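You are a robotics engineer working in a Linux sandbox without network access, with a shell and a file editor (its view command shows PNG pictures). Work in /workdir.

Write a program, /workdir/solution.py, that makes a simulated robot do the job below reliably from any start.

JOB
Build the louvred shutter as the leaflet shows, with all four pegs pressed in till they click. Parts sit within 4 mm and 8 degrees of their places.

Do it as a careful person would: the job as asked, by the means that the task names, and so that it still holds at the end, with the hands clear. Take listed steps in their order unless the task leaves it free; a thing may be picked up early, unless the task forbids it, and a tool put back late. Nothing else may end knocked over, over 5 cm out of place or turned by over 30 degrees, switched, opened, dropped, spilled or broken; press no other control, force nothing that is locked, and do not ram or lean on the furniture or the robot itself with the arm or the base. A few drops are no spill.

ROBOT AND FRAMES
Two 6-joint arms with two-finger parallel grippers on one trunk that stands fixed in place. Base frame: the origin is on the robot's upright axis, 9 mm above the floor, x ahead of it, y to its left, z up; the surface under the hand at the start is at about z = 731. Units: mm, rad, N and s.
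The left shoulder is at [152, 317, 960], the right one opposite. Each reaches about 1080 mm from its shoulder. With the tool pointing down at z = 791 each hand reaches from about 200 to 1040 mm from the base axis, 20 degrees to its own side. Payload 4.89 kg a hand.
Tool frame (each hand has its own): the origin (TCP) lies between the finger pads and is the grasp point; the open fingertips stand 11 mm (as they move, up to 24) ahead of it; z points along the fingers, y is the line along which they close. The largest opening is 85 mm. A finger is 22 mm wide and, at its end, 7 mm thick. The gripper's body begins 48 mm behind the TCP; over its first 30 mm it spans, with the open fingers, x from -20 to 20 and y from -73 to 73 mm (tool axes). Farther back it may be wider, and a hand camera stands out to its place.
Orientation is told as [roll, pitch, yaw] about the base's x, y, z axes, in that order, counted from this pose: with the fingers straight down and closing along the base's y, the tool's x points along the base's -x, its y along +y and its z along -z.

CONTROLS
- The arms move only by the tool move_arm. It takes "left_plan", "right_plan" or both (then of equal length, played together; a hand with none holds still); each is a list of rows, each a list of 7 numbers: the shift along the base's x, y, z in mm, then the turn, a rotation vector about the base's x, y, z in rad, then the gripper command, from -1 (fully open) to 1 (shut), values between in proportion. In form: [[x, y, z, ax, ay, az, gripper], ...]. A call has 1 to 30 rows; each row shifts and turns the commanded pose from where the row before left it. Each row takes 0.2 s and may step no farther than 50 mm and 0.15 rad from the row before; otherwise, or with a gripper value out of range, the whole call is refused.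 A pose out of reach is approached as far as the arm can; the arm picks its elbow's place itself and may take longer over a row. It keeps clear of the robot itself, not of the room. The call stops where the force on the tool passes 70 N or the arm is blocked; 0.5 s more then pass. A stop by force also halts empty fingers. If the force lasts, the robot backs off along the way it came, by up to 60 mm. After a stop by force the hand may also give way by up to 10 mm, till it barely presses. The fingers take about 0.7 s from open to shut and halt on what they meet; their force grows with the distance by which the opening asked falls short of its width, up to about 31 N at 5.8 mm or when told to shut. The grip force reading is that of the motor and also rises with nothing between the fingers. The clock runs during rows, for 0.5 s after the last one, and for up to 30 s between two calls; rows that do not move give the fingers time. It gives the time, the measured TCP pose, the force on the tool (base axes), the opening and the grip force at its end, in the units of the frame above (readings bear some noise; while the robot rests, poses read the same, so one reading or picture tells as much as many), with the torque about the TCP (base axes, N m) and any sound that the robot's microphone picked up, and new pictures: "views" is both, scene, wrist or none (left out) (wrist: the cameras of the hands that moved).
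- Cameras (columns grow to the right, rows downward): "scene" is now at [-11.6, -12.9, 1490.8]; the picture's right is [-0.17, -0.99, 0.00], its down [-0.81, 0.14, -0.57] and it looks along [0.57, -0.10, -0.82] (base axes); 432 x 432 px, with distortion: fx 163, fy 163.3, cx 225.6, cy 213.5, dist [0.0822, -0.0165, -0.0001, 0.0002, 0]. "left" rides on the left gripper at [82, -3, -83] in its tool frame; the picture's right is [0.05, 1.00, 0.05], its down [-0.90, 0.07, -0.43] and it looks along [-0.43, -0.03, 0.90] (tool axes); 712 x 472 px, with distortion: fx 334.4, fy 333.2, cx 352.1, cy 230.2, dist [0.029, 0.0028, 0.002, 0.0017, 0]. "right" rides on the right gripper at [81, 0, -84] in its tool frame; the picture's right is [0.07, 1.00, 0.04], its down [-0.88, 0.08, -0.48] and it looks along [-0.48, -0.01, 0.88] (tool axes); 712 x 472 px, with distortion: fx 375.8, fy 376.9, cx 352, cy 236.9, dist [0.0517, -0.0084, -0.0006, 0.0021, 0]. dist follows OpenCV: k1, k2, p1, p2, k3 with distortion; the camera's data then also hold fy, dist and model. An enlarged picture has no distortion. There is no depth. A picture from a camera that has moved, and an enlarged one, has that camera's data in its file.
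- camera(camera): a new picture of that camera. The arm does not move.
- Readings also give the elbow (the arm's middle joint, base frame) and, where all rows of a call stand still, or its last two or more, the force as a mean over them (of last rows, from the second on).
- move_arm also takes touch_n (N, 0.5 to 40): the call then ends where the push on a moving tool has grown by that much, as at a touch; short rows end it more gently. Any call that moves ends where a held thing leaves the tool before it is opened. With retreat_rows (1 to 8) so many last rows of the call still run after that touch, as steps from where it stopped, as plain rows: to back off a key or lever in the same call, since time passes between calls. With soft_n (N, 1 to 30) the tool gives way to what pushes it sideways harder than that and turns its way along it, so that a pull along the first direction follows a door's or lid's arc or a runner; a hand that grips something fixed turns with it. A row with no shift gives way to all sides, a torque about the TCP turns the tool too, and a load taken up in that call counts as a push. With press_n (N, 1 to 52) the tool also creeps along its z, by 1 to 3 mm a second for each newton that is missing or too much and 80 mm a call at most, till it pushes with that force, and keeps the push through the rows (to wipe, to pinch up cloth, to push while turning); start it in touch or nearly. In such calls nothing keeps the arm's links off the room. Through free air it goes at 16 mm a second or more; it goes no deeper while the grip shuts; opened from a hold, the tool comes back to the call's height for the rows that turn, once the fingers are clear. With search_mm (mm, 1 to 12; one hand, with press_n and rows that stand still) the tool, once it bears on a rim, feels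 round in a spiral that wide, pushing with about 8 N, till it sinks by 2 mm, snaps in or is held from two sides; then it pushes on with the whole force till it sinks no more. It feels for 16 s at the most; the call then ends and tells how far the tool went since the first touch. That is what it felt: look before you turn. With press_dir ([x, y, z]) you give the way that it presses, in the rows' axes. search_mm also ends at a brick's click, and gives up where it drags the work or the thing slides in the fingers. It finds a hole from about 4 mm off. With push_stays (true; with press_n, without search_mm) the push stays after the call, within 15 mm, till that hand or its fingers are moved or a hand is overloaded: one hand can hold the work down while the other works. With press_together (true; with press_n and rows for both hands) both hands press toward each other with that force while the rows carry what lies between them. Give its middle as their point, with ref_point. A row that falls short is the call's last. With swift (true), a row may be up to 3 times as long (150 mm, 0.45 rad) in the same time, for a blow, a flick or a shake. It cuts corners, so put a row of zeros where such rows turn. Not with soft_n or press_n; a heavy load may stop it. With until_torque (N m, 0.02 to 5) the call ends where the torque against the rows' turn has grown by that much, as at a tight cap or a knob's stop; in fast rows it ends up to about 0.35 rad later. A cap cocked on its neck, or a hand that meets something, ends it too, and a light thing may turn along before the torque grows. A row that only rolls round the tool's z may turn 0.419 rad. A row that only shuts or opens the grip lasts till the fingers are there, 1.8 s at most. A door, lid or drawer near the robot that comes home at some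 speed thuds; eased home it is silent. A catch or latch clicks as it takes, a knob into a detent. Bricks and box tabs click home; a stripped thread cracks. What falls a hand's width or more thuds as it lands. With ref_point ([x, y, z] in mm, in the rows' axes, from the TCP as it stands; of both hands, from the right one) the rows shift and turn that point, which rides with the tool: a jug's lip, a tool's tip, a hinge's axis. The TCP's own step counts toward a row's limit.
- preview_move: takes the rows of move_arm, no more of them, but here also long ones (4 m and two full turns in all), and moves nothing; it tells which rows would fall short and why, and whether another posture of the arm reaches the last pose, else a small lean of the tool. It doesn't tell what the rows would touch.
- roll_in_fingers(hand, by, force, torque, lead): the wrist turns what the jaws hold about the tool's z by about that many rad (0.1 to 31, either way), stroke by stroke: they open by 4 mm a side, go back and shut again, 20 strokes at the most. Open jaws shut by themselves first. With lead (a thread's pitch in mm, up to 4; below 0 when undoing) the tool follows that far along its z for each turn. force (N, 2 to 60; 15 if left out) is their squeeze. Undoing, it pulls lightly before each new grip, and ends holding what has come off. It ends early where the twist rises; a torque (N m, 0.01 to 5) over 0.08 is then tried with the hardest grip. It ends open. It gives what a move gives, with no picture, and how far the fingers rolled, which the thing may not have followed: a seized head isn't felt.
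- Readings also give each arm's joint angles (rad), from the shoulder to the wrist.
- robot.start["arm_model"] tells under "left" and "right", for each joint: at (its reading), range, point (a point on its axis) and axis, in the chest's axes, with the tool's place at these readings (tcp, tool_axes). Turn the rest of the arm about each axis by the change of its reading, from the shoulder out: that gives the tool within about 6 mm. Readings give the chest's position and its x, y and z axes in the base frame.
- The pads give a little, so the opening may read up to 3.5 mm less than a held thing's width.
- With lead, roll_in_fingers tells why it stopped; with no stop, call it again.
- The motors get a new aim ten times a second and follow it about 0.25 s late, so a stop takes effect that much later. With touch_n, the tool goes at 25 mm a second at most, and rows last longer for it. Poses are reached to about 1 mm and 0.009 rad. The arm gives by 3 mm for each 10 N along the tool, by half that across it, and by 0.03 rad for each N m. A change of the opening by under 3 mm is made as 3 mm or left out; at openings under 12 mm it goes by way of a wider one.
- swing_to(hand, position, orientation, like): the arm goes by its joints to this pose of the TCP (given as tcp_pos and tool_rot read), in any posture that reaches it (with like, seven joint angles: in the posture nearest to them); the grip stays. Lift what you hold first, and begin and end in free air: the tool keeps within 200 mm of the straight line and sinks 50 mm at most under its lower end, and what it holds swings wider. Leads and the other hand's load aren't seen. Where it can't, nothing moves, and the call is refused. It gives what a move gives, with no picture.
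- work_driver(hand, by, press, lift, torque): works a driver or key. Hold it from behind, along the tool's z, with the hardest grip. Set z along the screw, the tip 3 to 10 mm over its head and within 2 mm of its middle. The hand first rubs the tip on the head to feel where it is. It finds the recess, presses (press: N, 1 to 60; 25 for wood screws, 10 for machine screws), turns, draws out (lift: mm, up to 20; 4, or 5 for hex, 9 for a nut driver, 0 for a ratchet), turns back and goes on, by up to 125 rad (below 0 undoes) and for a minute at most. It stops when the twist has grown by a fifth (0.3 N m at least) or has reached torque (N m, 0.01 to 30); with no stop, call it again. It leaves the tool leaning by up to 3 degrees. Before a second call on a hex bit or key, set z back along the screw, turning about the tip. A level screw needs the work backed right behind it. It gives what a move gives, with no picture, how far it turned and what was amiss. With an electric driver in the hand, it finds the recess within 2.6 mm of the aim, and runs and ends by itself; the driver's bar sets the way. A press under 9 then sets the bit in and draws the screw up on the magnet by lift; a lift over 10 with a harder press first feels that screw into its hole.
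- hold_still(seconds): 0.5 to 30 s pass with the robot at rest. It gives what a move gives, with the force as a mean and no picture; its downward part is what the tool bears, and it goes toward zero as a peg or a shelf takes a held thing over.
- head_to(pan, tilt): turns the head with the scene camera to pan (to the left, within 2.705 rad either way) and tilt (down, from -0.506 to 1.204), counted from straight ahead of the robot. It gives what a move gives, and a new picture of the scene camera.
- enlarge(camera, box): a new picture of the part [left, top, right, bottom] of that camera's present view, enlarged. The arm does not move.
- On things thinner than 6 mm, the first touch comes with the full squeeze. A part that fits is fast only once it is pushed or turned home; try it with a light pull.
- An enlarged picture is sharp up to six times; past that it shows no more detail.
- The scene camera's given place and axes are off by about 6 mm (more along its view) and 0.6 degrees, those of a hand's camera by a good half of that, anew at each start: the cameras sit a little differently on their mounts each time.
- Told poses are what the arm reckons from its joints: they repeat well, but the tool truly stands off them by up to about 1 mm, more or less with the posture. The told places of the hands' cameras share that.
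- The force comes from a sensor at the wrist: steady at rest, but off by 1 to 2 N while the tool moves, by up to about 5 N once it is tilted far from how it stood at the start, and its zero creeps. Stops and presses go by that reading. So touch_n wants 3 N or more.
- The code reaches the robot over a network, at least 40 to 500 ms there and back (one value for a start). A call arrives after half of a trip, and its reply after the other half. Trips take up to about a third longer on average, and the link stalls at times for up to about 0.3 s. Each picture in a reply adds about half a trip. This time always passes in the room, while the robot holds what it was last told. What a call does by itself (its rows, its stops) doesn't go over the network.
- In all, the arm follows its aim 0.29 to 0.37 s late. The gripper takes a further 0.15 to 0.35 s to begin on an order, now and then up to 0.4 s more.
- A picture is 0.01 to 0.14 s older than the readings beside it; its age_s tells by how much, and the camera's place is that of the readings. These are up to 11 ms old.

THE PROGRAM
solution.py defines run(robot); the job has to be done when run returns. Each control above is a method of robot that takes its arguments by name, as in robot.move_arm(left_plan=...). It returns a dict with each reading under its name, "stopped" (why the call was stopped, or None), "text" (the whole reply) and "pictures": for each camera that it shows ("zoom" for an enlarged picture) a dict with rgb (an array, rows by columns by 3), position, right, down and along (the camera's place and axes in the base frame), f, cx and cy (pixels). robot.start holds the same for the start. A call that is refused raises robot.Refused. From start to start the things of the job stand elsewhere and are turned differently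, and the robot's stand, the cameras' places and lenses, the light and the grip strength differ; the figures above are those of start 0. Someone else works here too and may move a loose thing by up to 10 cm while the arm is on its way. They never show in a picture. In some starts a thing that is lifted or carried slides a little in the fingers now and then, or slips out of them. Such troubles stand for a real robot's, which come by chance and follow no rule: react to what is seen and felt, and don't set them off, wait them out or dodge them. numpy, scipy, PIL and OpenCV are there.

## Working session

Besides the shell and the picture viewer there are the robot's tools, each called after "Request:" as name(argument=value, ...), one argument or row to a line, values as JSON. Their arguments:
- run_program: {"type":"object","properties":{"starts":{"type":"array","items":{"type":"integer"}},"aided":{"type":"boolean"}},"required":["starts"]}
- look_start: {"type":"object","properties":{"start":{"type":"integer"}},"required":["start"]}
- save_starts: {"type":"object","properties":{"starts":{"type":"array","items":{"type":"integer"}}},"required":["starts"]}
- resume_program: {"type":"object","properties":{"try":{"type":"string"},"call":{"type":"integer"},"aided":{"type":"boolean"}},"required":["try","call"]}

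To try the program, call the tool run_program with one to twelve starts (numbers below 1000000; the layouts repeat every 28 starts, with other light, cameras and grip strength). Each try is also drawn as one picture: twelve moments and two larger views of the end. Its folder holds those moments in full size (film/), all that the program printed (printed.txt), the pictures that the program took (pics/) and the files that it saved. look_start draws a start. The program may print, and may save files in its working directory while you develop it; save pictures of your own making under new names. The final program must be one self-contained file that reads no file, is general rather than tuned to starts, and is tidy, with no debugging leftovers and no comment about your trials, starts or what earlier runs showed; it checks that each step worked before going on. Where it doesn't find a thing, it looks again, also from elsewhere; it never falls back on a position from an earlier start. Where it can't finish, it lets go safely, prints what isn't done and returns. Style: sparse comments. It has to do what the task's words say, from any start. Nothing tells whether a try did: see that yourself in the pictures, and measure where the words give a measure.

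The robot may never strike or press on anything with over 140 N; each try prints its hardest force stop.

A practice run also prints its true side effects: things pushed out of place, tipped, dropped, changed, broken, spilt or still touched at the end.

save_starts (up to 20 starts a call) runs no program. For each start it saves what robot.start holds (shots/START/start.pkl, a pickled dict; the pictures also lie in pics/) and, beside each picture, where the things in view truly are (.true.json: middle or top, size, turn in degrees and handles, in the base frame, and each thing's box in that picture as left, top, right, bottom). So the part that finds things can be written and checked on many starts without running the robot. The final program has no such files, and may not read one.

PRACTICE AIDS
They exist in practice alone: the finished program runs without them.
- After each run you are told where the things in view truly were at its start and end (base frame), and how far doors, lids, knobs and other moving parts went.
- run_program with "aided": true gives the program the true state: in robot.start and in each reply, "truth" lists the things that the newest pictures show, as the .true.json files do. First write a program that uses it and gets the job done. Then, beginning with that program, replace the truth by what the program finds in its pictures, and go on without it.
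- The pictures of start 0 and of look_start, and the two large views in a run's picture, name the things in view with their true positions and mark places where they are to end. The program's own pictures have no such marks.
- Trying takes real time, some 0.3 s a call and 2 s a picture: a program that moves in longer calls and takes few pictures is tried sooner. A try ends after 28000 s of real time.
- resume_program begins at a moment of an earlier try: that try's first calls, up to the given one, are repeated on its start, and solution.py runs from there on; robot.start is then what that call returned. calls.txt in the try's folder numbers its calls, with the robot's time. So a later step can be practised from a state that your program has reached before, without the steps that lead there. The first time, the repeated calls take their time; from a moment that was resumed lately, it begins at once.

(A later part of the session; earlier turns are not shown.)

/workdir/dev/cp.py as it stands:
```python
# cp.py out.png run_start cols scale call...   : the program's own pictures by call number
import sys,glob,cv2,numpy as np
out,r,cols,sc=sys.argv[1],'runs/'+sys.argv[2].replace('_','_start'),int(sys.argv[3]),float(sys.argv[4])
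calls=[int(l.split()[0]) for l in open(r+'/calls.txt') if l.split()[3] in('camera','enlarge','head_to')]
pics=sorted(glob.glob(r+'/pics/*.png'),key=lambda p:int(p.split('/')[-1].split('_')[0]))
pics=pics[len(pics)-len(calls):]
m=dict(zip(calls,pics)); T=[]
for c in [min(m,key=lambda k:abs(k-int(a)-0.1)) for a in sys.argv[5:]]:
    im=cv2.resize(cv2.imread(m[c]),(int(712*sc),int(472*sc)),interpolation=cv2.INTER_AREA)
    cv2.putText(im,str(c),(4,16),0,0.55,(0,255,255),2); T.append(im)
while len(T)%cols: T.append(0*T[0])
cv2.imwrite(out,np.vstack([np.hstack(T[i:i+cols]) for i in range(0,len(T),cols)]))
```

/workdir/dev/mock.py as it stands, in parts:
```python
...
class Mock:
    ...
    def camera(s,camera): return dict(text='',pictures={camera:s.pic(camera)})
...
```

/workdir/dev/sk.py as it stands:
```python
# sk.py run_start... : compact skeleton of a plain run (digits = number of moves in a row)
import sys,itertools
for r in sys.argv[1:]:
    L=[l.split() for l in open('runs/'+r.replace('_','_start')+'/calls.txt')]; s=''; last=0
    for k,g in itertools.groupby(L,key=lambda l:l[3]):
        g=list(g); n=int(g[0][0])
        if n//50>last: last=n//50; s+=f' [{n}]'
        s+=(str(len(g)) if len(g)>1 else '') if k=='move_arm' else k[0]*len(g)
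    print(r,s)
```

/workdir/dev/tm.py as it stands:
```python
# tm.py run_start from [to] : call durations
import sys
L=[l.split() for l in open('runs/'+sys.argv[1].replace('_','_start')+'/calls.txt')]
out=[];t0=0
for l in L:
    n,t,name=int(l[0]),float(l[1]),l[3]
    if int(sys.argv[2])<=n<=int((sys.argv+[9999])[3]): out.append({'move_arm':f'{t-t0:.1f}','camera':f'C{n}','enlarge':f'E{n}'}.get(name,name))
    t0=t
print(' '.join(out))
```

Request:
run_program(
  starts=[2063,2064,2065,2066,2067,2068,2069,2070,2071,2072,2073,2074],
)

```text
start 2063: the program ran to its end; ended at 1256 s after 515 calls; force stops 0; side effects: none; picture: runs/038_start2063/film.png
truly, at the start (base frame, mm): white shutter frame middle [846.0, -55.0, 770.0], turned -95.0 degrees; teal slat middle [861.0, 420.0, 777.0], turned 87.0 degrees; teal slat middle [859.0, 384.0, 777.0], turned 87.0 degrees; teal slat middle [857.0, 349.0, 777.0], turned 87.0 degrees; teal slat middle [855.0, 313.0, 777.0], turned 87.0 degrees; teal slat middle [853.0, 277.0, 777.0], turned 87.0 degrees; teal slat middle [850.0, 241.0, 777.0], turned 87.0 degrees; teal slat middle [848.0, 205.0, 777.0], turned 86.0 degrees; teal slat middle [846.0, 169.0, 777.0], turned 87.0 degrees; white cover strip middle [794.0, -292.0, 771.0], turned 155.0 degrees; white cover strip middle [796.0, -381.0, 771.0], turned 159.0 degrees; wooden peg middle [627.0, -118.0, 755.0], turned 57.0 degrees; wooden peg middle [753.0, -419.0, 778.0], turned -44.0 degrees; wooden peg middle [790.0, -451.0, 778.0], turned -163.0 degrees; wooden peg middle [642.0, -387.0, 761.0], turned -171.0 degrees; peg board middle [798.0, -376.0, 765.0], turned -108.0 degrees
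truly, at the end (base frame, mm): white shutter frame middle [845.0, -54.0, 770.0], turned -95.0 degrees; teal slat middle [843.0, -69.0, 769.0], turned 85.0 degrees; teal slat middle [855.0, 51.0, 769.0], turned 85.0 degrees; teal slat middle [852.0, 21.0, 769.0], turned 85.0 degrees; teal slat middle [850.0, -9.0, 769.0], turned 85.0 degrees; teal slat middle [846.0, -39.0, 769.0], turned 85.0 degrees; teal slat middle [841.0, -98.0, 769.0], turned 85.0 degrees; teal slat middle [837.0, -158.0, 769.0], turned 85.0 degrees; teal slat middle [839.0, -128.0, 769.0], turned 85.0 degrees; white cover strip middle [749.0, -46.0, 795.0], turned 85.0 degrees; white cover strip middle [942.0, -63.0, 795.0], turned -95.0 degrees; wooden peg middle [932.0, -163.0, 796.0], turned -155.0 degrees; wooden peg middle [759.0, 54.0, 796.0], turned 162.0 degrees; wooden peg middle [950.0, 37.0, 796.0], turned 124.0 degrees; folded red t-shirt middle [784.0, 692.0, 778.0], turned -90.0 degrees; folded red t-shirt middle [794.0, 684.0, 757.0], turned -92.0 degrees
Setback: the part does not show in the fingers.
Setback: a part slipped from the fingers.
Setback: a part slipped from the fingers.

start 2064: the program ran to its end; ended at 971 s after 432 calls; force stops 0; side effects: none; picture: runs/038_start2064/film.png
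truly, at the start (base frame, mm): white shutter frame middle [780.0, 142.0, 767.0], turned 15.0 degrees; teal slat middle [661.0, 544.0, 774.0], turned 112.0 degrees; teal slat middle [674.0, 511.0, 774.0], turned 112.0 degrees; teal slat middle [687.0, 477.0, 774.0], turned 112.0 degrees; teal slat middle [701.0, 444.0, 774.0], turned 112.0 degrees; teal slat middle [714.0, 411.0, 774.0], turned 112.0 degrees; teal slat middle [727.0, 377.0, 774.0], turned 112.0 degrees; teal slat middle [741.0, 344.0, 774.0], turned 112.0 degrees; teal slat middle [754.0, 310.0, 774.0], turned 112.0 degrees; white cover strip middle [825.0, -96.0, 768.0], turned -163.0 degrees; white cover strip middle [866.0, -153.0, 768.0], turned -162.0 degrees; wooden peg middle [762.0, -335.0, 752.0], turned 147.0 degrees; wooden peg middle [863.0, -233.0, 776.0], turned -68.0 degrees; wooden peg middle [914.0, -191.0, 776.0], turned -116.0 degrees; wooden peg middle [988.0, -287.0, 752.0], turned -48.0 degrees; slat board middle [707.0, 427.0, 756.0], turned -68.0 degrees
truly, at the end (base frame, mm): white shutter frame middle [780.0, 139.0, 767.0], turned 15.0 degrees; teal slat middle [677.0, 112.0, 767.0], turned 15.0 degrees; teal slat middle [707.0, 119.0, 767.0], turned 15.0 degrees; teal slat middle [736.0, 127.0, 767.0], turned 15.0 degrees; teal slat middle [765.0, 134.0, 767.0], turned 15.0 degrees; teal slat middle [822.0, 151.0, 767.0], turned 15.0 degrees; teal slat middle [794.0, 142.0, 767.0], turned 15.0 degrees; teal slat middle [881.0, 165.0, 767.0], turned 15.0 degrees; teal slat middle [852.0, 158.0, 767.0], turned 15.0 degrees; white cover strip middle [755.0, 232.0, 792.0], turned -165.0 degrees; white cover strip middle [805.0, 46.0, 792.0], turned -165.0 degrees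; wooden peg middle [851.0, 257.0, 794.0], turned -136.0 degrees; wooden peg middle [708.0, 20.0, 794.0], turned -113.0 degrees; wooden peg middle [658.0, 205.0, 794.0], turned -85.0 degrees; wooden peg middle [901.0, 72.0, 794.0], turned -149.0 degrees; folded red t-shirt middle [575.0, 829.0, 776.0], turned -76.0 degrees

start 2065: the program ran to its end; ended at 1336 s after 590 calls; force stops 0; side effects: none; picture: runs/038_start2065/film.png
truly, at the start (base frame, mm): white shutter frame middle [870.0, -9.0, 757.0], turned -82.0 degrees; teal slat middle [770.0, 437.0, 764.0], turned 91.0 degrees; teal slat middle [771.0, 401.0, 764.0], turned 91.0 degrees; teal slat middle [771.0, 365.0, 764.0], turned 91.0 degrees; teal slat middle [772.0, 329.0, 764.0], turned 91.0 degrees; teal slat middle [773.0, 293.0, 764.0], turned 91.0 degrees; teal slat middle [774.0, 257.0, 764.0], turned 91.0 degrees; teal slat middle [775.0, 221.0, 764.0], turned 91.0 degrees; teal slat middle [776.0, 185.0, 764.0], turned 91.0 degrees; white cover strip middle [906.0, -231.0, 758.0], turned 6.0 degrees; white cover strip middle [962.0, -294.0, 758.0], turned 4.0 degrees; wooden peg middle [850.0, -398.0, 752.0], turned 62.0 degrees; wooden peg middle [891.0, -363.0, 766.0], turned 13.0 degrees; wooden peg middle [940.0, -377.0, 765.0], turned -155.0 degrees; wooden peg middle [999.0, -445.0, 742.0], turned -143.0 degrees; slat board middle [773.0, 311.0, 746.0], turned -89.0 degrees
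truly, at the end (base frame, mm): white shutter frame middle [870.0, -8.0, 757.0], turned -82.0 degrees; teal slat middle [868.0, 8.0, 757.0], turned 98.0 degrees; teal slat middle [856.0, 97.0, 757.0], turned 98.0 degrees; teal slat middle [859.0, 67.0, 757.0], turned 98.0 degrees; teal slat middle [865.0, 38.0, 757.0], turned 98.0 degrees; teal slat middle [884.0, -111.0, 757.0], turned 98.0 degrees; teal slat middle [873.0, -22.0, 757.0], turned 98.0 degrees; teal slat middle [881.0, -81.0, 757.0], turned 98.0 degrees; teal slat middle [877.0, -51.0, 757.0], turned 98.0 degrees; white cover strip middle [776.0, -21.0, 782.0], turned 98.0 degrees; white cover strip middle [966.0, 6.0, 782.0], turned 98.0 degrees; wooden peg middle [1017.0, -43.0, 754.0], turned 46.0 degrees; wooden peg middle [789.0, -120.0, 784.0], turned 36.0 degrees; wooden peg middle [952.0, 105.0, 784.0], turned -149.0 degrees; folded red t-shirt middle [673.0, 703.0, 766.0], turned -79.0 degrees; folded red t-shirt middle [685.0, 697.0, 744.0], turned -81.0 degrees
Setback: a part slipped from the fingers.
Setback: no peg can be gripped.
Setback: no peg can be gripped.
Setback: no peg can be gripped.
Setback: no peg can be gripped.
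Setback: no peg can be gripped.
Setback: no peg can be gripped.
Setback: no peg can be gripped.
Setback: no peg can be gripped.
Setback: no peg can be gripped.
Setback: no peg can be gripped.
Setback: no peg can be gripped.
Stopped: no peg can be gripped.
Not done: 1 of the 4 pegs.

start 2066: the program ran to its end; ended at 912 s after 466 calls; force stops 0; side effects: none; picture: runs/038_start2066/film.png
truly, at the start (base frame, mm): white shutter frame middle [788.0, -88.0, 753.0], turned -96.0 degrees; teal slat middle [852.0, 367.0, 760.0], turned 77.0 degrees; teal slat middle [844.0, 332.0, 760.0], turned 78.0 degrees; teal slat middle [837.0, 297.0, 760.0], turned 78.0 degrees; teal slat middle [829.0, 262.0, 760.0], turned 78.0 degrees; teal slat middle [821.0, 226.0, 760.0], turned 78.0 degrees; teal slat middle [814.0, 191.0, 760.0], turned 78.0 degrees; teal slat middle [806.0, 156.0, 760.0], turned 78.0 degrees; teal slat middle [798.0, 121.0, 760.0], turned 78.0 degrees; white cover strip middle [721.0, -299.0, 754.0], turned 168.0 degrees; white cover strip middle [744.0, -390.0, 754.0], turned 170.0 degrees; wooden peg middle [572.0, -315.0, 738.0], turned 131.0 degrees; wooden peg middle [701.0, -437.0, 762.0], turned 19.0 degrees; wooden peg middle [761.0, -439.0, 762.0], turned 117.0 degrees; wooden peg middle [712.0, -470.0, 748.0], turned 60.0 degrees; peg board middle [733.0, -383.0, 748.0], turned -92.0 degrees
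truly, at the end (base frame, mm): white shutter frame middle [788.0, -88.0, 753.0], turned -96.0 degrees; teal slat middle [786.0, -102.0, 753.0], turned 84.0 degrees; teal slat middle [799.0, 17.0, 753.0], turned 84.0 degrees; teal slat middle [789.0, -72.0, 753.0], turned 84.0 degrees; teal slat middle [792.0, -42.0, 753.0], turned -96.0 degrees; teal slat middle [796.0, -13.0, 753.0], turned 84.0 degrees; teal slat middle [776.0, -191.0, 753.0], turned 84.0 degrees; teal slat middle [783.0, -132.0, 753.0], turned 84.0 degrees; teal slat middle [780.0, -162.0, 753.0], turned 84.0 degrees; white cover strip middle [692.0, -77.0, 778.0], turned 84.0 degrees; white cover strip middle [884.0, -98.0, 778.0], turned -96.0 degrees; wooden peg middle [872.0, -198.0, 780.0], turned 163.0 degrees; folded red t-shirt middle [875.0, 667.0, 762.0], turned -99.0 degrees; folded red t-shirt middle [884.0, 657.0, 740.0], turned -102.0 degrees; peg board middle [733.0, -383.0, 748.0], turned -92.0 degrees
Setback: a part slipped from the fingers.
Setback: a part slipped from the fingers.

start 2067: the program ran to its end; ended at 828 s after 414 calls; force stops 0; side effects: none; picture: runs/038_start2067/film.png
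truly, at the start (base frame, mm): white shutter frame middle [805.0, -105.0, 756.0], turned -92.0 degrees; teal slat middle [821.0, 341.0, 763.0], turned 91.0 degrees; teal slat middle [822.0, 305.0, 763.0], turned 91.0 degrees; teal slat middle [822.0, 269.0, 763.0], turned 91.0 degrees; teal slat middle [823.0, 233.0, 763.0], turned 91.0 degrees; teal slat middle [824.0, 197.0, 763.0], turned 91.0 degrees; teal slat middle [825.0, 161.0, 763.0], turned 91.0 degrees; teal slat middle [826.0, 125.0, 763.0], turned 91.0 degrees; teal slat middle [826.0, 89.0, 763.0], turned 91.0 degrees; white cover strip middle [830.0, -337.0, 749.0], turned -7.0 degrees; white cover strip middle [798.0, -420.0, 757.0], turned -20.0 degrees; wooden peg middle [894.0, -531.0, 751.0], turned 136.0 degrees; wooden peg middle [750.0, -487.0, 764.0], turned -97.0 degrees; wooden peg middle [799.0, -516.0, 762.0], turned 177.0 degrees; wooden peg middle [621.0, -257.0, 741.0], turned -18.0 degrees; slat board middle [824.0, 215.0, 745.0], turned -89.0 degrees
truly, at the end (base frame, mm): white shutter frame middle [803.0, -105.0, 756.0], turned -92.0 degrees; teal slat middle [807.0, 0.0, 755.0], turned 88.0 degrees; teal slat middle [805.0, -30.0, 755.0], turned 88.0 degrees; teal slat middle [803.0, -90.0, 755.0], turned 88.0 degrees; teal slat middle [805.0, -60.0, 755.0], turned 88.0 degrees; teal slat middle [799.0, -210.0, 755.0], turned 88.0 degrees; teal slat middle [803.0, -120.0, 755.0], turned 88.0 degrees; teal slat middle [801.0, -180.0, 755.0], turned 88.0 degrees; teal slat middle [802.0, -150.0, 755.0], turned 88.0 degrees; white cover strip middle [707.0, -102.0, 781.0], turned 88.0 degrees; white cover strip middle [899.0, -109.0, 781.0], turned 88.0 degrees; wooden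 peg middle [897.0, -208.0, 782.0], turned -141.0 degrees; folded red t-shirt middle [785.0, 621.0, 764.0], turned -91.0 degrees; folded red t-shirt middle [795.0, 613.0, 743.0], turned -93.0 degrees; pink wrapped soap middle [949.0, 502.0, 743.0], turned -45.0 degrees; peg board middle [787.0, -436.0, 751.0], turned -97.0 degrees

start 2068: the program ran to its end; ended at 989 s after 444 calls; force stops 0; side effects: none; picture: runs/038_start2068/film.png
truly, at the start (base frame, mm): white shutter frame middle [805.0, 39.0, 758.0], turned -79.0 degrees; teal slat middle [721.0, 473.0, 765.0], turned 101.0 degrees; teal slat middle [728.0, 437.0, 765.0], turned 101.0 degrees; teal slat middle [735.0, 402.0, 765.0], turned 101.0 degrees; teal slat middle [741.0, 367.0, 765.0], turned 101.0 degrees; teal slat middle [748.0, 331.0, 765.0], turned 101.0 degrees; teal slat middle [755.0, 296.0, 765.0], turned 101.0 degrees; teal slat middle [761.0, 260.0, 765.0], turned -80.0 degrees; teal slat middle [768.0, 225.0, 765.0], turned -79.0 degrees; white cover strip middle [842.0, -207.0, 759.0], turned -169.0 degrees; white cover strip middle [863.0, -286.0, 759.0], turned -170.0 degrees; wooden peg middle [963.0, -127.0, 743.0], turned 156.0 degrees; wooden peg middle [1036.0, -206.0, 743.0], turned 85.0 degrees; slat board middle [745.0, 349.0, 747.0], turned -79.0 degrees
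truly, at the end (base frame, mm): white shutter frame middle [803.0, 38.0, 758.0], turned -79.0 degrees; teal slat middle [783.0, 142.0, 758.0], turned 101.0 degrees; teal slat middle [790.0, 112.0, 758.0], turned 101.0 degrees; teal slat middle [794.0, 83.0, 758.0], turned 101.0 degrees; teal slat middle [806.0, 24.0, 758.0], turned 101.0 degrees; teal slat middle [800.0, 53.0, 758.0], turned 101.0 degrees; teal slat middle [823.0, -64.0, 758.0], turned 101.0 degrees; teal slat middle [817.0, -35.0, 758.0], turned -79.0 degrees; teal slat middle [811.0, -6.0, 758.0], turned -79.0 degrees; white cover strip middle [898.0, 56.0, 783.0], turned 101.0 degrees; white cover strip middle [709.0, 19.0, 783.0], turned -79.0 degrees; wooden peg middle [878.0, 155.0, 785.0], turned 129.0 degrees; wooden peg middle [690.0, 117.0, 785.0], turned 29.0 degrees; wooden peg middle [917.0, -41.0, 785.0], turned -50.0 degrees; wooden peg middle [729.0, -79.0, 785.0], turned -80.0 degrees; folded red t-shirt middle [620.0, 751.0, 767.0], turned -78.0 degrees

start 2069: the program ran to its end; ended at 891 s after 422 calls; force stops 0; side effects: none; picture: runs/038_start2069/film.png
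truly, at the start (base frame, mm): white shutter frame middle [847.0, -78.0, 769.0], turned -88.0 degrees; teal slat middle [769.0, 400.0, 776.0], turned 107.0 degrees; teal slat middle [779.0, 365.0, 776.0], turned 107.0 degrees; teal slat middle [789.0, 331.0, 776.0], turned 107.0 degrees; teal slat middle [800.0, 296.0, 776.0], turned 107.0 degrees; teal slat middle [810.0, 262.0, 776.0], turned 107.0 degrees; teal slat middle [820.0, 228.0, 776.0], turned 107.0 degrees; teal slat middle [831.0, 193.0, 776.0], turned 107.0 degrees; teal slat middle [841.0, 159.0, 776.0], turned 107.0 degrees; white cover strip middle [828.0, -277.0, 770.0], turned 2.0 degrees; white cover strip middle [821.0, -347.0, 770.0], turned -175.0 degrees; wooden peg middle [750.0, -501.0, 754.0], turned -137.0 degrees; wooden peg middle [821.0, -413.0, 777.0], turned -140.0 degrees; wooden peg middle [881.0, -410.0, 777.0], turned -129.0 degrees; slat board middle [805.0, 279.0, 758.0], turned -73.0 degrees
truly, at the end (base frame, mm): white shutter frame middle [847.0, -78.0, 769.0], turned -89.0 degrees; teal slat middle [843.0, 28.0, 768.0], turned 91.0 degrees; teal slat middle [845.0, -2.0, 768.0], turned 91.0 degrees; teal slat middle [846.0, -62.0, 768.0], turned 91.0 degrees; teal slat middle [845.0, -32.0, 768.0], turned 91.0 degrees; teal slat middle [850.0, -182.0, 768.0], turned 91.0 degrees; teal slat middle [848.0, -92.0, 768.0], turned 91.0 degrees; teal slat middle [849.0, -152.0, 768.0], turned 91.0 degrees; teal slat middle [847.0, -122.0, 768.0], turned 91.0 degrees; white cover strip middle [750.0, -80.0, 794.0], turned 92.0 degrees; white cover strip middle [943.0, -75.0, 794.0], turned -89.0 degrees; wooden peg middle [940.0, 25.0, 795.0], turned 42.0 degrees;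 wooden peg middle [748.0, 20.0, 795.0], turned -109.0 degrees; wooden peg middle [753.0, -180.0, 795.0], turned 155.0 degrees; wooden peg middle [945.0, -175.0, 795.0], turned -164.0 degrees; folded red t-shirt middle [761.0, 686.0, 777.0], turned -86.0 degrees

start 2070: the program ran to its end; ended at 926 s after 463 calls; force stops 0; side effects: none; picture: runs/038_start2070/film.png
truly, at the start (base frame, mm): white shutter frame middle [848.0, -40.0, 764.0], turned -98.0 degrees; teal slat middle [875.0, 413.0, 771.0], turned 74.0 degrees; teal slat middle [865.0, 379.0, 771.0], turned 74.0 degrees; teal slat middle [855.0, 344.0, 771.0], turned 74.0 degrees; teal slat middle [845.0, 309.0, 771.0], turned 74.0 degrees; teal slat middle [835.0, 275.0, 771.0], turned 74.0 degrees; teal slat middle [825.0, 240.0, 771.0], turned 74.0 degrees; teal slat middle [815.0, 206.0, 771.0], turned 74.0 degrees; teal slat middle [805.0, 171.0, 771.0], turned 74.0 degrees; white cover strip middle [763.0, -274.0, 765.0], turned -169.0 degrees; white cover strip middle [786.0, -362.0, 765.0], turned -174.0 degrees; wooden peg middle [642.0, -137.0, 749.0], turned -124.0 degrees; wooden peg middle [757.0, -411.0, 772.0], turned 155.0 degrees; wooden peg middle [796.0, -428.0, 772.0], turned 25.0 degrees; wooden peg middle [591.0, -392.0, 749.0], turned -70.0 degrees; peg board middle [784.0, -354.0, 759.0], turned -86.0 degrees
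truly, at the end (base frame, mm): white shutter frame middle [849.0, -38.0, 764.0], turned -98.0 degrees; teal slat middle [843.0, -82.0, 763.0], turned 82.0 degrees; teal slat middle [847.0, -52.0, 763.0], turned 82.0 degrees; teal slat middle [851.0, -22.0, 763.0], turned 82.0 degrees; teal slat middle [856.0, 8.0, 763.0], turned 82.0 degrees; teal slat middle [859.0, 37.0, 763.0], turned 82.0 degrees; teal slat middle [865.0, 67.0, 763.0], turned 82.0 degrees; teal slat middle [836.0, -141.0, 763.0], turned 82.0 degrees; teal slat middle [839.0, -111.0, 763.0], turned 82.0 degrees; white cover strip middle [945.0, -51.0, 789.0], turned -98.0 degrees; white cover strip middle [754.0, -25.0, 789.0], turned 82.0 degrees; wooden peg middle [958.0, 48.0, 790.0], turned 125.0 degrees; wooden peg middle [741.0, -124.0, 790.0], turned 133.0 degrees; wooden peg middle [768.0, 74.0, 790.0], turned -29.0 degrees; wooden peg middle [931.0, -150.0, 790.0], turned -163.0 degrees; folded red t-shirt middle [854.0, 700.0, 772.0], turned -95.0 degrees
Setback: the slat did not go in.
Setback: the frame does not show where it was.

start 2071: the program ran to its end; ended at 1229 s after 584 calls; force stops 0; side effects: none; picture: runs/038_start2071/film.png
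truly, at the start (base frame, mm): white shutter frame middle [837.0, 63.0, 753.0], turned -83.0 degrees; teal slat middle [673.0, -242.0, 760.0], turned -180.0 degrees; teal slat middle [709.0, -242.0, 760.0], turned -180.0 degrees; teal slat middle [745.0, -242.0, 760.0], turned -180.0 degrees; teal slat middle [781.0, -242.0, 760.0], turned -180.0 degrees; teal slat middle [817.0, -242.0, 760.0], turned -180.0 degrees; teal slat middle [853.0, -242.0, 760.0], turned -180.0 degrees; teal slat middle [889.0, -242.0, 760.0], turned -180.0 degrees; teal slat middle [925.0, -262.0, 760.0], turned -180.0 degrees; white cover strip middle [846.0, 423.0, 754.0], turned 76.0 degrees; white cover strip middle [776.0, 420.0, 754.0], turned 81.0 degrees; wooden peg middle [973.0, -302.0, 738.0], turned -75.0 degrees; wooden peg middle [718.0, 459.0, 762.0], turned 35.0 degrees; wooden peg middle [709.0, 400.0, 762.0], turned -4.0 degrees; wooden peg middle [623.0, -173.0, 738.0], turned -154.0 degrees; slat board middle [799.0, -242.0, 742.0], turned 0.0 degrees
truly, at the end (base frame, mm): white shutter frame middle [834.0, 62.0, 753.0], turned -84.0 degrees; teal slat middle [832.0, 78.0, 753.0], turned -84.0 degrees; teal slat middle [836.0, 48.0, 753.0], turned 96.0 degrees; teal slat middle [839.0, 18.0, 753.0], turned 96.0 degrees; teal slat middle [842.0, -12.0, 753.0], turned 96.0 degrees; teal slat middle [829.0, 107.0, 753.0], turned 96.0 degrees; teal slat middle [826.0, 137.0, 753.0], turned 96.0 degrees; teal slat middle [823.0, 167.0, 753.0], turned 96.0 degrees; teal slat middle [845.0, -42.0, 753.0], turned 96.0 degrees; white cover strip middle [930.0, 73.0, 778.0], turned -84.0 degrees; white cover strip middle [738.0, 51.0, 778.0], turned 96.0 degrees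; wooden peg middle [941.0, -27.0, 780.0], turned 172.0 degrees; wooden peg middle [727.0, 151.0, 780.0], turned -79.0 degrees; wooden peg middle [918.0, 172.0, 780.0], turned -32.0 degrees; wooden peg middle [750.0, -48.0, 780.0], turned -142.0 degrees; folded red t-shirt middle [731.0, 816.0, 762.0], turned -88.0 degrees
Setback: a part slipped from the fingers.
Setback: the part is not where it was.
Setback: no free way for the arm.
Setback: a part slipped from the fingers.
Setback: a part slipped from the fingers.

start 2072: the program ran to its end; ended at 798 s after 445 calls; force stops 0; side effects: none; picture: runs/038_start2072/film.png
truly, at the start (base frame, mm): white shutter frame middle [745.0, -117.0, 754.0], turned -104.0 degrees; teal slat middle [861.0, 320.0, 761.0], turned 83.0 degrees; teal slat middle [856.0, 285.0, 761.0], turned 83.0 degrees; teal slat middle [852.0, 249.0, 761.0], turned 83.0 degrees; teal slat middle [847.0, 213.0, 761.0], turned 83.0 degrees; teal slat middle [842.0, 177.0, 761.0], turned 83.0 degrees; teal slat middle [838.0, 142.0, 761.0], turned 83.0 degrees; teal slat middle [833.0, 106.0, 761.0], turned 83.0 degrees; teal slat middle [829.0, 70.0, 761.0], turned 83.0 degrees; white cover strip middle [720.0, -363.0, 755.0], turned 162.0 degrees; white cover strip middle [726.0, -441.0, 755.0], turned 168.0 degrees; wooden peg middle [882.0, -545.0, 739.0], turned -158.0 degrees; wooden peg middle [664.0, -493.0, 762.0], turned -67.0 degrees; wooden peg middle [721.0, -513.0, 762.0], turned 133.0 degrees; wooden peg middle [537.0, -420.0, 739.0], turned 125.0 degrees; peg board middle [710.0, -451.0, 749.0], turned -109.0 degrees
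truly, at the end (base frame, mm): white shutter frame middle [745.0, -116.0, 754.0], turned -105.0 degrees; teal slat middle [764.0, -43.0, 753.0], turned 75.0 degrees; teal slat middle [757.0, -72.0, 753.0], turned 75.0 degrees; teal slat middle [773.0, -14.0, 753.0], turned 75.0 degrees; teal slat middle [742.0, -130.0, 753.0], turned 75.0 degrees; teal slat middle [749.0, -101.0, 753.0], turned 75.0 degrees; teal slat middle [727.0, -188.0, 753.0], turned 75.0 degrees; teal slat middle [719.0, -217.0, 753.0], turned 75.0 degrees; teal slat middle [734.0, -159.0, 753.0], turned 75.0 degrees; white cover strip middle [838.0, -140.0, 779.0], turned 75.0 degrees; white cover strip middle [652.0, -92.0, 779.0], turned -105.0 degrees; wooden peg middle [813.0, -237.0, 780.0], turned 7.0 degrees; folded red t-shirt middle [879.0, 600.0, 762.0], turned -100.0 degrees; folded red t-shirt middle [888.0, 590.0, 741.0], turned -103.0 degrees; peg board middle [710.0, -451.0, 749.0], turned -109.0 degrees
Setback: the grip missed.

start 2073: the program ran to its end; ended at 1082 s after 523 calls; force stops 0; side effects: none; picture: runs/038_start2073/film.png
truly, at the start (base frame, mm): white shutter frame middle [887.0, 226.0, 754.0], turned -79.0 degrees; teal slat middle [715.0, 670.0, 761.0], turned 121.0 degrees; teal slat middle [734.0, 639.0, 761.0], turned 121.0 degrees; teal slat middle [752.0, 609.0, 761.0], turned 121.0 degrees; teal slat middle [771.0, 578.0, 761.0], turned 121.0 degrees; teal slat middle [789.0, 547.0, 761.0], turned 121.0 degrees; teal slat middle [808.0, 516.0, 761.0], turned 121.0 degrees; teal slat middle [826.0, 485.0, 761.0], turned 121.0 degrees; teal slat middle [844.0, 454.0, 761.0], turned 121.0 degrees; white cover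 strip middle [910.0, -16.0, 755.0], turned -168.0 degrees; white cover strip middle [914.0, -89.0, 755.0], turned -175.0 degrees; wooden peg middle [968.0, -214.0, 739.0], turned -99.0 degrees; wooden peg middle [901.0, -178.0, 762.0], turned -23.0 degrees; wooden peg middle [963.0, -148.0, 762.0], turned -58.0 degrees; wooden peg middle [740.0, -11.0, 739.0], turned -119.0 degrees
truly, at the end (base frame, mm): white shutter frame middle [886.0, 226.0, 754.0], turned -79.0 degrees; teal slat middle [866.0, 330.0, 753.0], turned 101.0 degrees; teal slat middle [872.0, 301.0, 753.0], turned 101.0 degrees; teal slat middle [877.0, 271.0, 753.0], turned 101.0 degrees; teal slat middle [883.0, 242.0, 753.0], turned 101.0 degrees; teal slat middle [906.0, 124.0, 753.0], turned 101.0 degrees; teal slat middle [895.0, 183.0, 753.0], turned 101.0 degrees; teal slat middle [889.0, 212.0, 753.0], turned 101.0 degrees; teal slat middle [901.0, 153.0, 753.0], turned 101.0 degrees; white cover strip middle [792.0, 207.0, 779.0], turned 101.0 degrees; white cover strip middle [981.0, 245.0, 779.0], turned 101.0 degrees; wooden peg middle [1000.0, 147.0, 780.0], turned -40.0 degrees; wooden peg middle [773.0, 305.0, 780.0], turned -75.0 degrees; wooden peg middle [812.0, 109.0, 780.0], turned 89.0 degrees; wooden peg middle [961.0, 343.0, 780.0], turned 173.0 degrees; folded red t-shirt middle [659.0, 940.0, 762.0], turned -76.0 degrees
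Setback: a part slipped from the fingers.
Setback: the grip missed.

start 2074: the program ran to its end; ended at 992 s after 436 calls; force stops 0; side effects: none; picture: runs/038_start2074/film.png
truly, at the start (base frame, mm): white shutter frame middle [844.0, -66.0, 757.0], turned -99.0 degrees; teal slat middle [694.0, -328.0, 764.0], turned 165.0 degrees; teal slat middle [729.0, -337.0, 764.0], turned 165.0 degrees; teal slat middle [764.0, -346.0, 764.0], turned 165.0 degrees; teal slat middle [799.0, -355.0, 764.0], turned 165.0 degrees; teal slat middle [833.0, -364.0, 764.0], turned 165.0 degrees; teal slat middle [868.0, -373.0, 764.0], turned 165.0 degrees; teal slat middle [903.0, -382.0, 764.0], turned 165.0 degrees; teal slat middle [938.0, -391.0, 764.0], turned 165.0 degrees; white cover strip middle [1001.0, 226.0, 758.0], turned 72.0 degrees; white cover strip middle [930.0, 269.0, 758.0], turned 74.0 degrees; slat board middle [816.0, -360.0, 746.0], turned -15.0 degrees
truly, at the end (base frame, mm): white shutter frame middle [844.0, -66.0, 757.0], turned -99.0 degrees; teal slat middle [859.0, 39.0, 756.0], turned 81.0 degrees; teal slat middle [855.0, 9.0, 756.0], turned -99.0 degrees; teal slat middle [837.0, -110.0, 756.0], turned -99.0 degrees; teal slat middle [828.0, -169.0, 756.0], turned 81.0 degrees; teal slat middle [832.0, -139.0, 756.0], turned 81.0 degrees; teal slat middle [850.0, -21.0, 756.0], turned 81.0 degrees; teal slat middle [841.0, -80.0, 756.0], turned 81.0 degrees; teal slat middle [845.0, -50.0, 756.0], turned 81.0 degrees; white cover strip middle [1031.0, 215.0, 740.0], turned 71.0 degrees; white cover strip middle [748.0, -52.0, 782.0], turned -99.0 degrees; wooden peg middle [802.0, 337.0, 752.0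], turned 68.0 degrees; wooden peg middle [841.0, 333.0, 765.0], turned 144.0 degrees; wooden peg middle [764.0, -447.0, 752.0], turned -142.0 degrees; folded red t-shirt middle [911.0, 701.0, 765.0], turned -95.0 degrees; folded red t-shirt middle [921.0, 692.0, 744.0], turned -98.0 degrees
Setback: the grip missed.
Setback: no strip can be gripped.
Setback: no strip can be gripped.
Setback: no strip can be gripped.
Setback: no strip can be gripped.
Setback: no strip can be gripped.
Setback: no strip can be gripped.
Setback: no strip can be gripped.
Setback: no strip can be gripped.
Setback: no strip can be gripped.
Setback: no strip can be gripped.
Setback: no strip can be gripped.
Stopped: no strip can be gripped.
Not done: 1 of the 2 strips.
Not done: 4 of the 4 pegs.
```

```bash
cd /workdir && export OMP_NUM_THREADS=1 OPENBLAS_NUM_THREADS=1; python dev/sk.py 038_2065 038_2074; python dev/tm.py 038_2074 215 300
```

```text
038_2065 h2eeeee2ccccc2ccccceeeeeeeeeccc4 [51]cc5c3ccc4cc5c3ccc4cc5 [101]c3ccc4c3c5c3c2cc4cc5c3 [150]ccc4cc5c3ccc4cc5c3ccc4 [201]cc5c3cceeeecccccc4cc8c [250]cc4c2cc5c2c8cc2ceeeeeee [300]eee4eece7ce8c2ee6ee5 [351]e2ece7ce7c2ee4eece7ce7 [406]cee4eece4ccecceeeeccec [450]ceeccecceeccecceeccecceec [500]cecceeccecceecceccee3ccec2 [551]cee3ccec3ceec2cecc2ee
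038_2074 h3eeeee2ccccc2ccccceeeeeeeeecccc [50]cccc4cc5c3ccc4cc5c3ccc [100]4cc5c3ccc4cc5c3ccc4cc5 [154]c3ccc4cc5c3ccc4cc5c3 [200]ccc4cc5c3c2ceeeecccc2cc4c2 [250]c8ccc6cceeeeccc11cceeee [303]cccceeeecccceeeecc2cceeeecc2c [350]ceeeec2c3cceeeecc3cceeeecc3cceeee [403]cc3cceeeecc2cceeeecc
2.0 1.3 C217 1.8 1.5 3.4 C221 7.6 1.7 C224 7.1 E226 E227 E228 E229 7.1 C231 4.1 C233 4.2 C235 2.9 C237 10.1 1.8 C240 1.9 C242 2.4 2.7 2.6 2.1 C247 7.1 2.3 C250 2.2 1.5 1.4 1.5 1.1 1.7 1.5 3.9 C259 4.4 C261 1.9 C263 2.2 2.8 2.6 1.7 2.0 3.5 C270 1.9 C272 7.2 E274 E275 E276 E277 7.1 C279 4.3 C281 4.8 C283 7.9 1.8 2.1 2.7 2.0 3.2 2.1 2.1 3.4 6.9 1.2 C295 2.4 C297 7.7 E299 E300
```

View /workdir/runs/038_start2074/film.png

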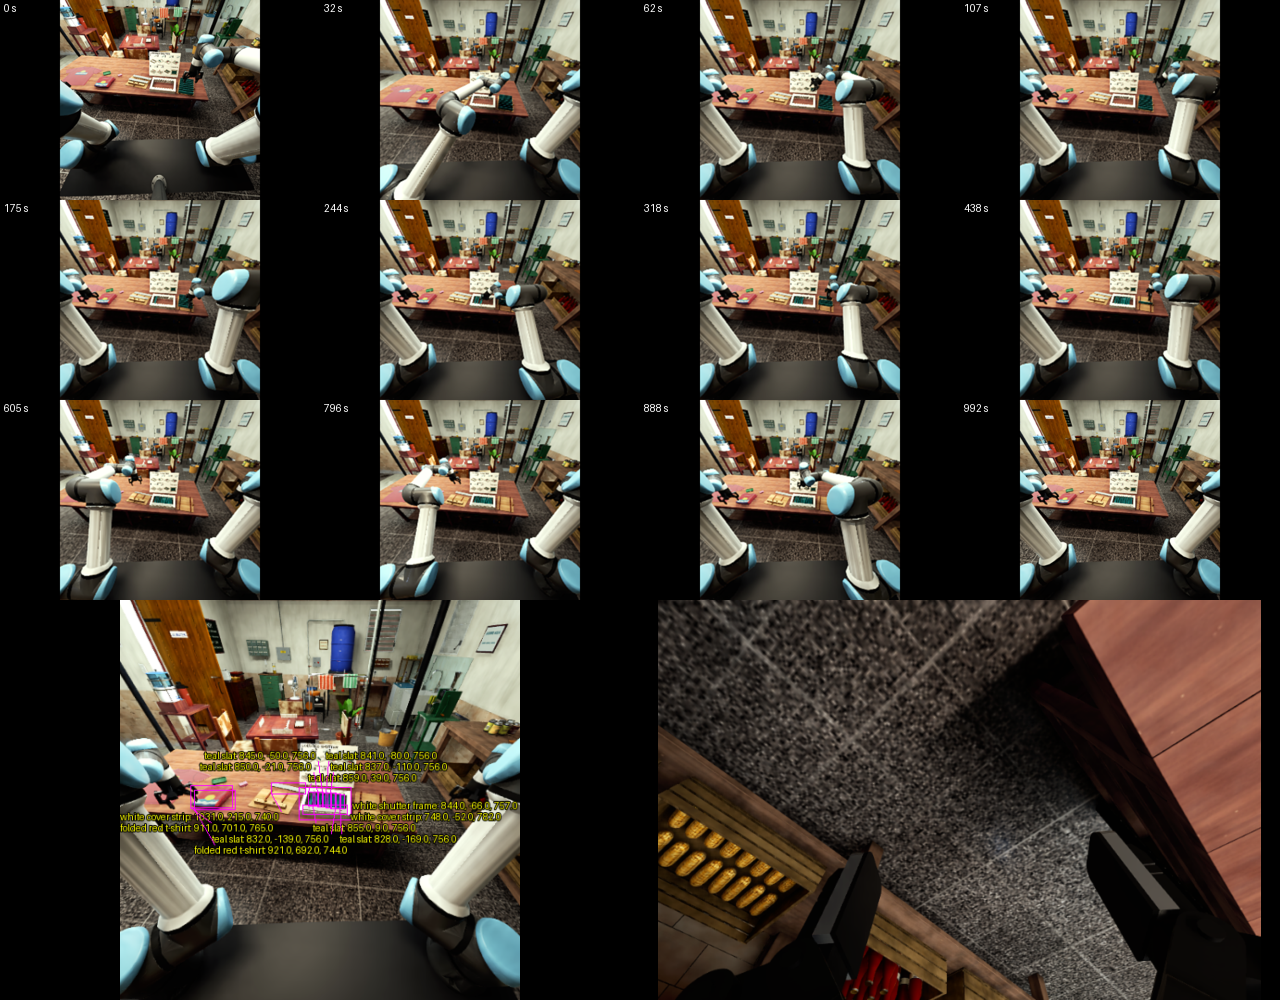

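```bash
cd /workdir && python dev/cp.py v/a.png 038_2074 3 0.6 233 261 263 279 283 304 313 348 353; sed -n 1,67p src/55_grasps.py; sed -n 81,100p src/55_grasps.py; for r in 023_start418 024_start418 027_start446 $(ls runs | awk -F'start' '$2%28==2 && $1>"020"'); do [ -f runs/$r/log.txt ] && { echo $r; sed -n '/DONE 8/,/DONE 10/p' runs/$r/log.txt | grep "plan_pick\|SETBACK\|haul\|jaws.* 0 ->" | cut -c1-150; }; done
```

```text
# ------------------------------------------------------------------- grasps

def pinches(face, width, tilts, offsets, depths, sides=(1,), rolls=(0,), cost=0, by_corner=False):
    """Tool poses, costs and widths for gripping, across its x, a face that looks along its z.

    The offsets place the fingers' middle line on the face, or else their lowest corner.
    """
    tilt, offset, depth, side, roll = grid(np.radians(tilts), offsets, depths, sides, np.radians(rolls)).T
    sunk = (depth - 11 * abs(np.sin(tilt))) / np.cos(tilt)
    aim = offset - by_corner * (sunk * np.sin(tilt) - 11 * np.sign(tilt) * np.cos(tilt))
    attitudes = turn(Y, roll) @ turn(X, tilt) @ turn(Z, side * np.pi / 2) @ DOWN
    costs = cost + (offset / 45) ** 2 + 2.5 * (1 - depth / depths[0]) + 50 * abs(roll)
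    return face @ shift(np.outer(aim, Y)) @ attitudes @ shift(np.outer(sunk - fingertip(width), Z)), costs, np.full(len(costs), width)


def peg_pinches(face, width, *args, **options):
    """Of some pinches, those whose pads cover enough of a peg's head or of its stem alone, the scantier at a higher cost."""
    poses, costs, widths = pinches(face, width, *args, **options)

    def under_pads(points, margin):
        x, _, z = np.moveaxis(place(inv(poses), points), -1, 0)
        return (np.minimum(11 - abs(x), fingertip(width) - z) > margin).sum(1)

    covered = under_pads(np.outer(np.arange(5, 16.5, 0.5) if width == 16 else np.arange(-15, 5, 0.5), Z), 1) / 2
    good = (covered > 2) & ((width == 16) | (under_pads(grid(range(-7, 8), (0,), (5,)), -1.5) == 0))
    return poses[good], (costs + np.maximum(6.5 - covered, 0))[good], widths[good]


def upward(poses):
    """The steepest way that runs along the pads."""
    closing = poses[..., :3, 1]
    return 60 * unit(Z - closing[..., 2:] * closing)


class Kind:
    """How a kind of part is gripped and brought home.

    It goes in with a grip as wide as the first grasps; the others only serve to hand it over. Shorts are the
    distances from its seat at which it may be let go, and marks are points by which its place in the hand shows.
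    """

    def __init__(self, name, shape, seats, flips, grasps, shorts, hover, marks):
        self.name, self.shape, self.seats, self.flips = name, shape, seats, flips
        self.grasps, self.costs, self.widths = map(np.concatenate, zip(*grasps))
        self.width = self.widths[0]
        self.shorts, self.hover, self.marks = np.array(shorts), hover, np.array(marks)

    def offsets(self, seat, pose):
        return place(inv(seat) @ pose, self.marks) - self.marks

    def way_out(self, seat, goals):
        return np.maximum(self.hover - goals[..., 2, 3:], 30) * seat[:3, 2]


PEG_LENGTH = 38
HALF_TURNS = turn(np.array((0 * Z, X, Y, Z)), np.pi)
SLATS = Kind("slat", SLAT, SLAT_SEATS, HALF_TURNS,
             [pinches(shift(20 * Z), 6, range(-70, 71, 10), (-70, -45, -20, 0, 20, 45, 70), (22, 12)),
              pinches(axes_pose(3 * X, Z, X), 40, (0,), (-78, -60, -40, -20, 20, 40, 60, 78), (10, 7.5, 5.4)),
              pinches(axes_pose(3 * X, Z, X), 40, (-40, -20, 20, 40), (-78, -50, -20, 20, 50, 78), (14, 10))],
             shorts=(1.5, 10, 18, 26, 31), hover=55, marks=((0, -88, 20), (0, 88, 20)))
STRIPS = Kind("strip", STRIP, STRIP_SEATS, HALF_TURNS,
              [pinches(axes_pose(6 * Z, Y, Z), 40, range(-40, 41, 10), range(-60, 61, 15), (7, 4.5)),
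               pinches(axes_pose(6 * Z, Y, Z), 40, (-20, 0, 20), (-50, -25, 0, 25, 50), (12, 9.5), rolls=(-14, -8, 8, 14), cost=15),
               pinches(axes_pose(6 * Z, Y, Z), 40, (-20, 0, 20), (-100, -80, 80, 100), (10,), cost=32),
               pinches(axes_pose(20 * Y, Z, Y), 12, (-40, -20, 0, 20, 40), (-100, -70, -45, -20, 20, 45, 70, 100), (22, 13))],
              shorts=(1, 2, 3), hover=14, marks=((-100, 0, 6), (100, 0, 6)))
SLIDES = np.array([shift((x, 0, 15 + z)) @ turn(Y, a) @ shift(-15 * Z) for x, z, a in grid((-8, 0, 8), (0, 7), (-0.3, -0.15, 0, 0.15, 0.3))])
PROBES = 1.6 * np.sqrt(np.arange(14))[:, None] * turn(Z, 2.4 * np.arange(14))[:, :3, 0]
DRAGS = np.concatenate([far * headings(0, 45)[:, :3, 0] for far in (12, 25, 45, 75, 110)])
HANDOVER = 25
ON_RAIL = 2, 2, 1, 0.01, 0.01, 0.02
HANDLES = {FRAME: [pinches(shift((x, 0, 46)), 24, (-30, 0, 30), (-40, 0, 40), (14,), (-1, 1)) for x in (-148, 148)],
           RACK: [pinches(axes_pose((0, y, 24), Y, Z), 12, (-30, 0, 30), range(-108, 109, 36), (11,), (-1, 1)) for y in (-68, 68)],
           TRAY: [pinches(shift((55, 0, 36)), 30, (-30, 0, 30), (-60, 0, 60), (14,), (-1, 1))]}


020_start338
[467 1059s r1505] plan_pick left [1001.2  225.5  764.9] grasp 181 [-6.2  4.1 22.5] w40 tilt 24 cam [0.2 0.9 0.3]
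[474 1074s r1519] jaws left 0 -> 41.7 at [996.2 222.3 787.1] tilt 24 cam [0.2 0.9 0.3]
[488 1100s r1559] plan_pick left [929.2 268.8 765.2] grasp 249 [56.7  4.5 23.9] w40 tilt 24 cam [ 0.3  0.9 -0.3]
[496 1117s r1575] jaws left 0 -> 0.0 at [942.1 325.3 795.7] tilt 25 cam [ 0.3  0.9 -0.3]
[497 1119s r1578] SETBACK grip the grip missed
[511 1144s r1606] plan_pick left [943.4 263.1 765.7] grasp 249 [56.7  4.5 23.9] w40 tilt 24 cam [ 0.4  0.8 -0.3]
[519 1164s r1625] jaws left 0 -> 0.0 at [963.2 318.7 795.8] tilt 25 cam [ 0.5  0.8 -0.3]
[520 1166s r1628] SETBACK grip the grip missed
[534 1192s r1665] plan_pick left [956.5 256.2 765.3] grasp 28 [-25.4   0.   24. ] w40 tilt 30 cam [0.4 0.7 0.5]
[541 1206s r1678] jaws left 0 -> 40.0 at [944.1 234.2 789.8] tilt 30 cam [0.4 0.7 0.5]
[551 1235s r1720] jaws right 0 -> 40.0 at [655.3 -45.7 886.2] tilt 41 cam [-0.1 -0.8 -0.6]
023_start394
[229 511s r678] SETBACK pick practice drag
[247 546s r718] plan_pick left [929.6 269.2 768.2] grasp 78 [15.   0.  21.6] w40 tilt 0 cam [-0.3 -1.   0. ]
[255 568s r738] jaws left 0 -> 40.0 at [925.1 254.5 789.6] tilt 0 cam [-0.3 -1.  -0. ]
[269 595s r782] plan_pick left [1006.1  240.4  768.1] grasp 250 [29.7 -3.1 18.6] w40 tilt 24 cam [-0.2 -0.9 -0.3]
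[277 614s r800] jaws left 0 -> 41.7 at [994.8 213.4 786. ] tilt 24 cam [-0.2 -0.9 -0.3]
[287 642s r844] jaws right 0 -> 40.0 at [ 657.3 -292.   893.4] tilt 35 cam [ 0.1 -0.8 -0.6]
035_start2046
[238 494s r600] plan_pick left [929.8 269.9 760.5] grasp 62 [-3.   0.  23.1] w40 tilt 10 cam [0.3 0.9 0.2]
[245 511s r612] jaws left 0 -> 39.9 at [929.4 266.6 783.4] tilt 10 cam [0.3 0.9 0.2]
[260 544s r651] plan_pick left [1001.7  226.5  760.7] grasp 205 [50.   2.6 16.3] w40 tilt 14 cam [0.3 1.  0. ]
[267 558s r662] jaws left 0 -> 41.7 at [1015.1  274.5  776.4] tilt 14 cam [0.3 1.  0. ]
[276 582s r696] jaws right 0 -> 41.1 at [ 774.8 -263.5  906.2] tilt 12 cam [-0.1 -1.  -0.2]
```

View /workdir/v/a.png

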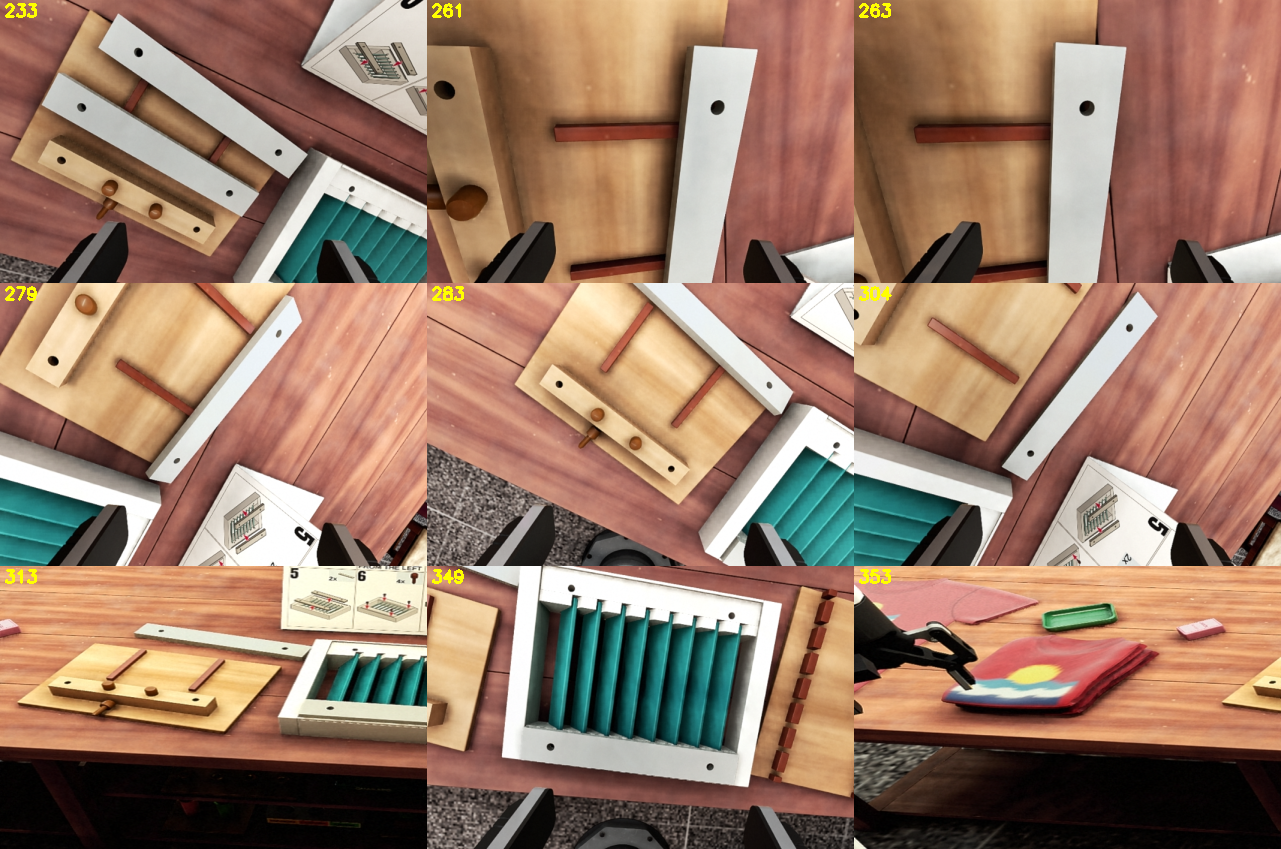

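```bash
cd /workdir && for r in runs/0{23,24,27,34,35}_*; do sed -n '/DONE 8/,/DONE 10/p' $r/log.txt | grep "plan_pick.*grasp\|jaws.* 0 ->" | awk -v r=$r '/plan_pick/{match($0,/grasp [0-9]+/); g=substr($0,RSTART+6,RLENGTH-6)+0; l=$0; next} g>=162&&g<306{split(r,a,"start"); print a[2],a[2]%28,g,substr(l,index(l,"plan_pick")+10,32),$8; g=0}'; done; sed -n '/def jaws/,/^class /p' src/60_robot.py; cat > /tmp/probe.py <<'E'
def run(robot):
    s=robot.start
    print({k:s[k] for k in s if k.startswith('left_') and 'joint' not in k})
    print([(t['centre'],t['tilt']) for t in robot.camera(camera='left')['truth'] if t['name'].endswith('strip')])
E
cp /tmp/probe.py solution.py
```

```text
394 2 250 left [1006.1  240.4  768.1] gras 41.7
415 23 206 right [ 830.1 -336.2  754.4] gra 42.1
415 23 214 right [ 830.2 -335.   754.2] gra 41.6
426 6 251 right [ 851.4 -260.6  767.3] gra 41.2
443 23 206 right [ 829.  -336.3  765.6] gra 41.2
2037 21 254 right [ 961.8 -293.8  757.8] gra 41.6
2039 23 206 right [ 830.2 -336.5  762.4] gra 41.5
2046 2 205 left [1001.7  226.5  760.7] gras 41.7
2050 6 251 right [ 851.1 -261.4  772.3] gra 41.3
    def jaws(self, opening):
        self.asked = min(opening, WIDEST)
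        self.play(self.pose[None], 1)

    def take(self, part, width):
        self.load, self.width = part.shape, width
        self.hold = self.squared(inv(self.pose) @ part.pose)

    def squared(self, hold):
        """The nearest hold in which the part lies true between the pads."""
        closing = hold[1, :3]
        gripped = unit(closing * (1, 1, 0)) if self.load is PEG and self.width != PEG_LENGTH else unit(closing.round())
        return stepped(hold, -hold[1, 3] * Y, np.cross(hold[:3, :3] @ gripped, Y))

    def could_hold(self, hold):
        hull = self.load.hull
        return length(place(hold, hull) - place(self.squared(hold), hull)).max() < (7 if self.load is STRIP else 3)

    def release(self, extra):
        self.load = None
        self.jaws(self.width + extra)

    def back_out(self):
        way, self.way_out = self.way_out, None
        if way is not None:
            self.line(shift(way) @ self.pose, 12)
```

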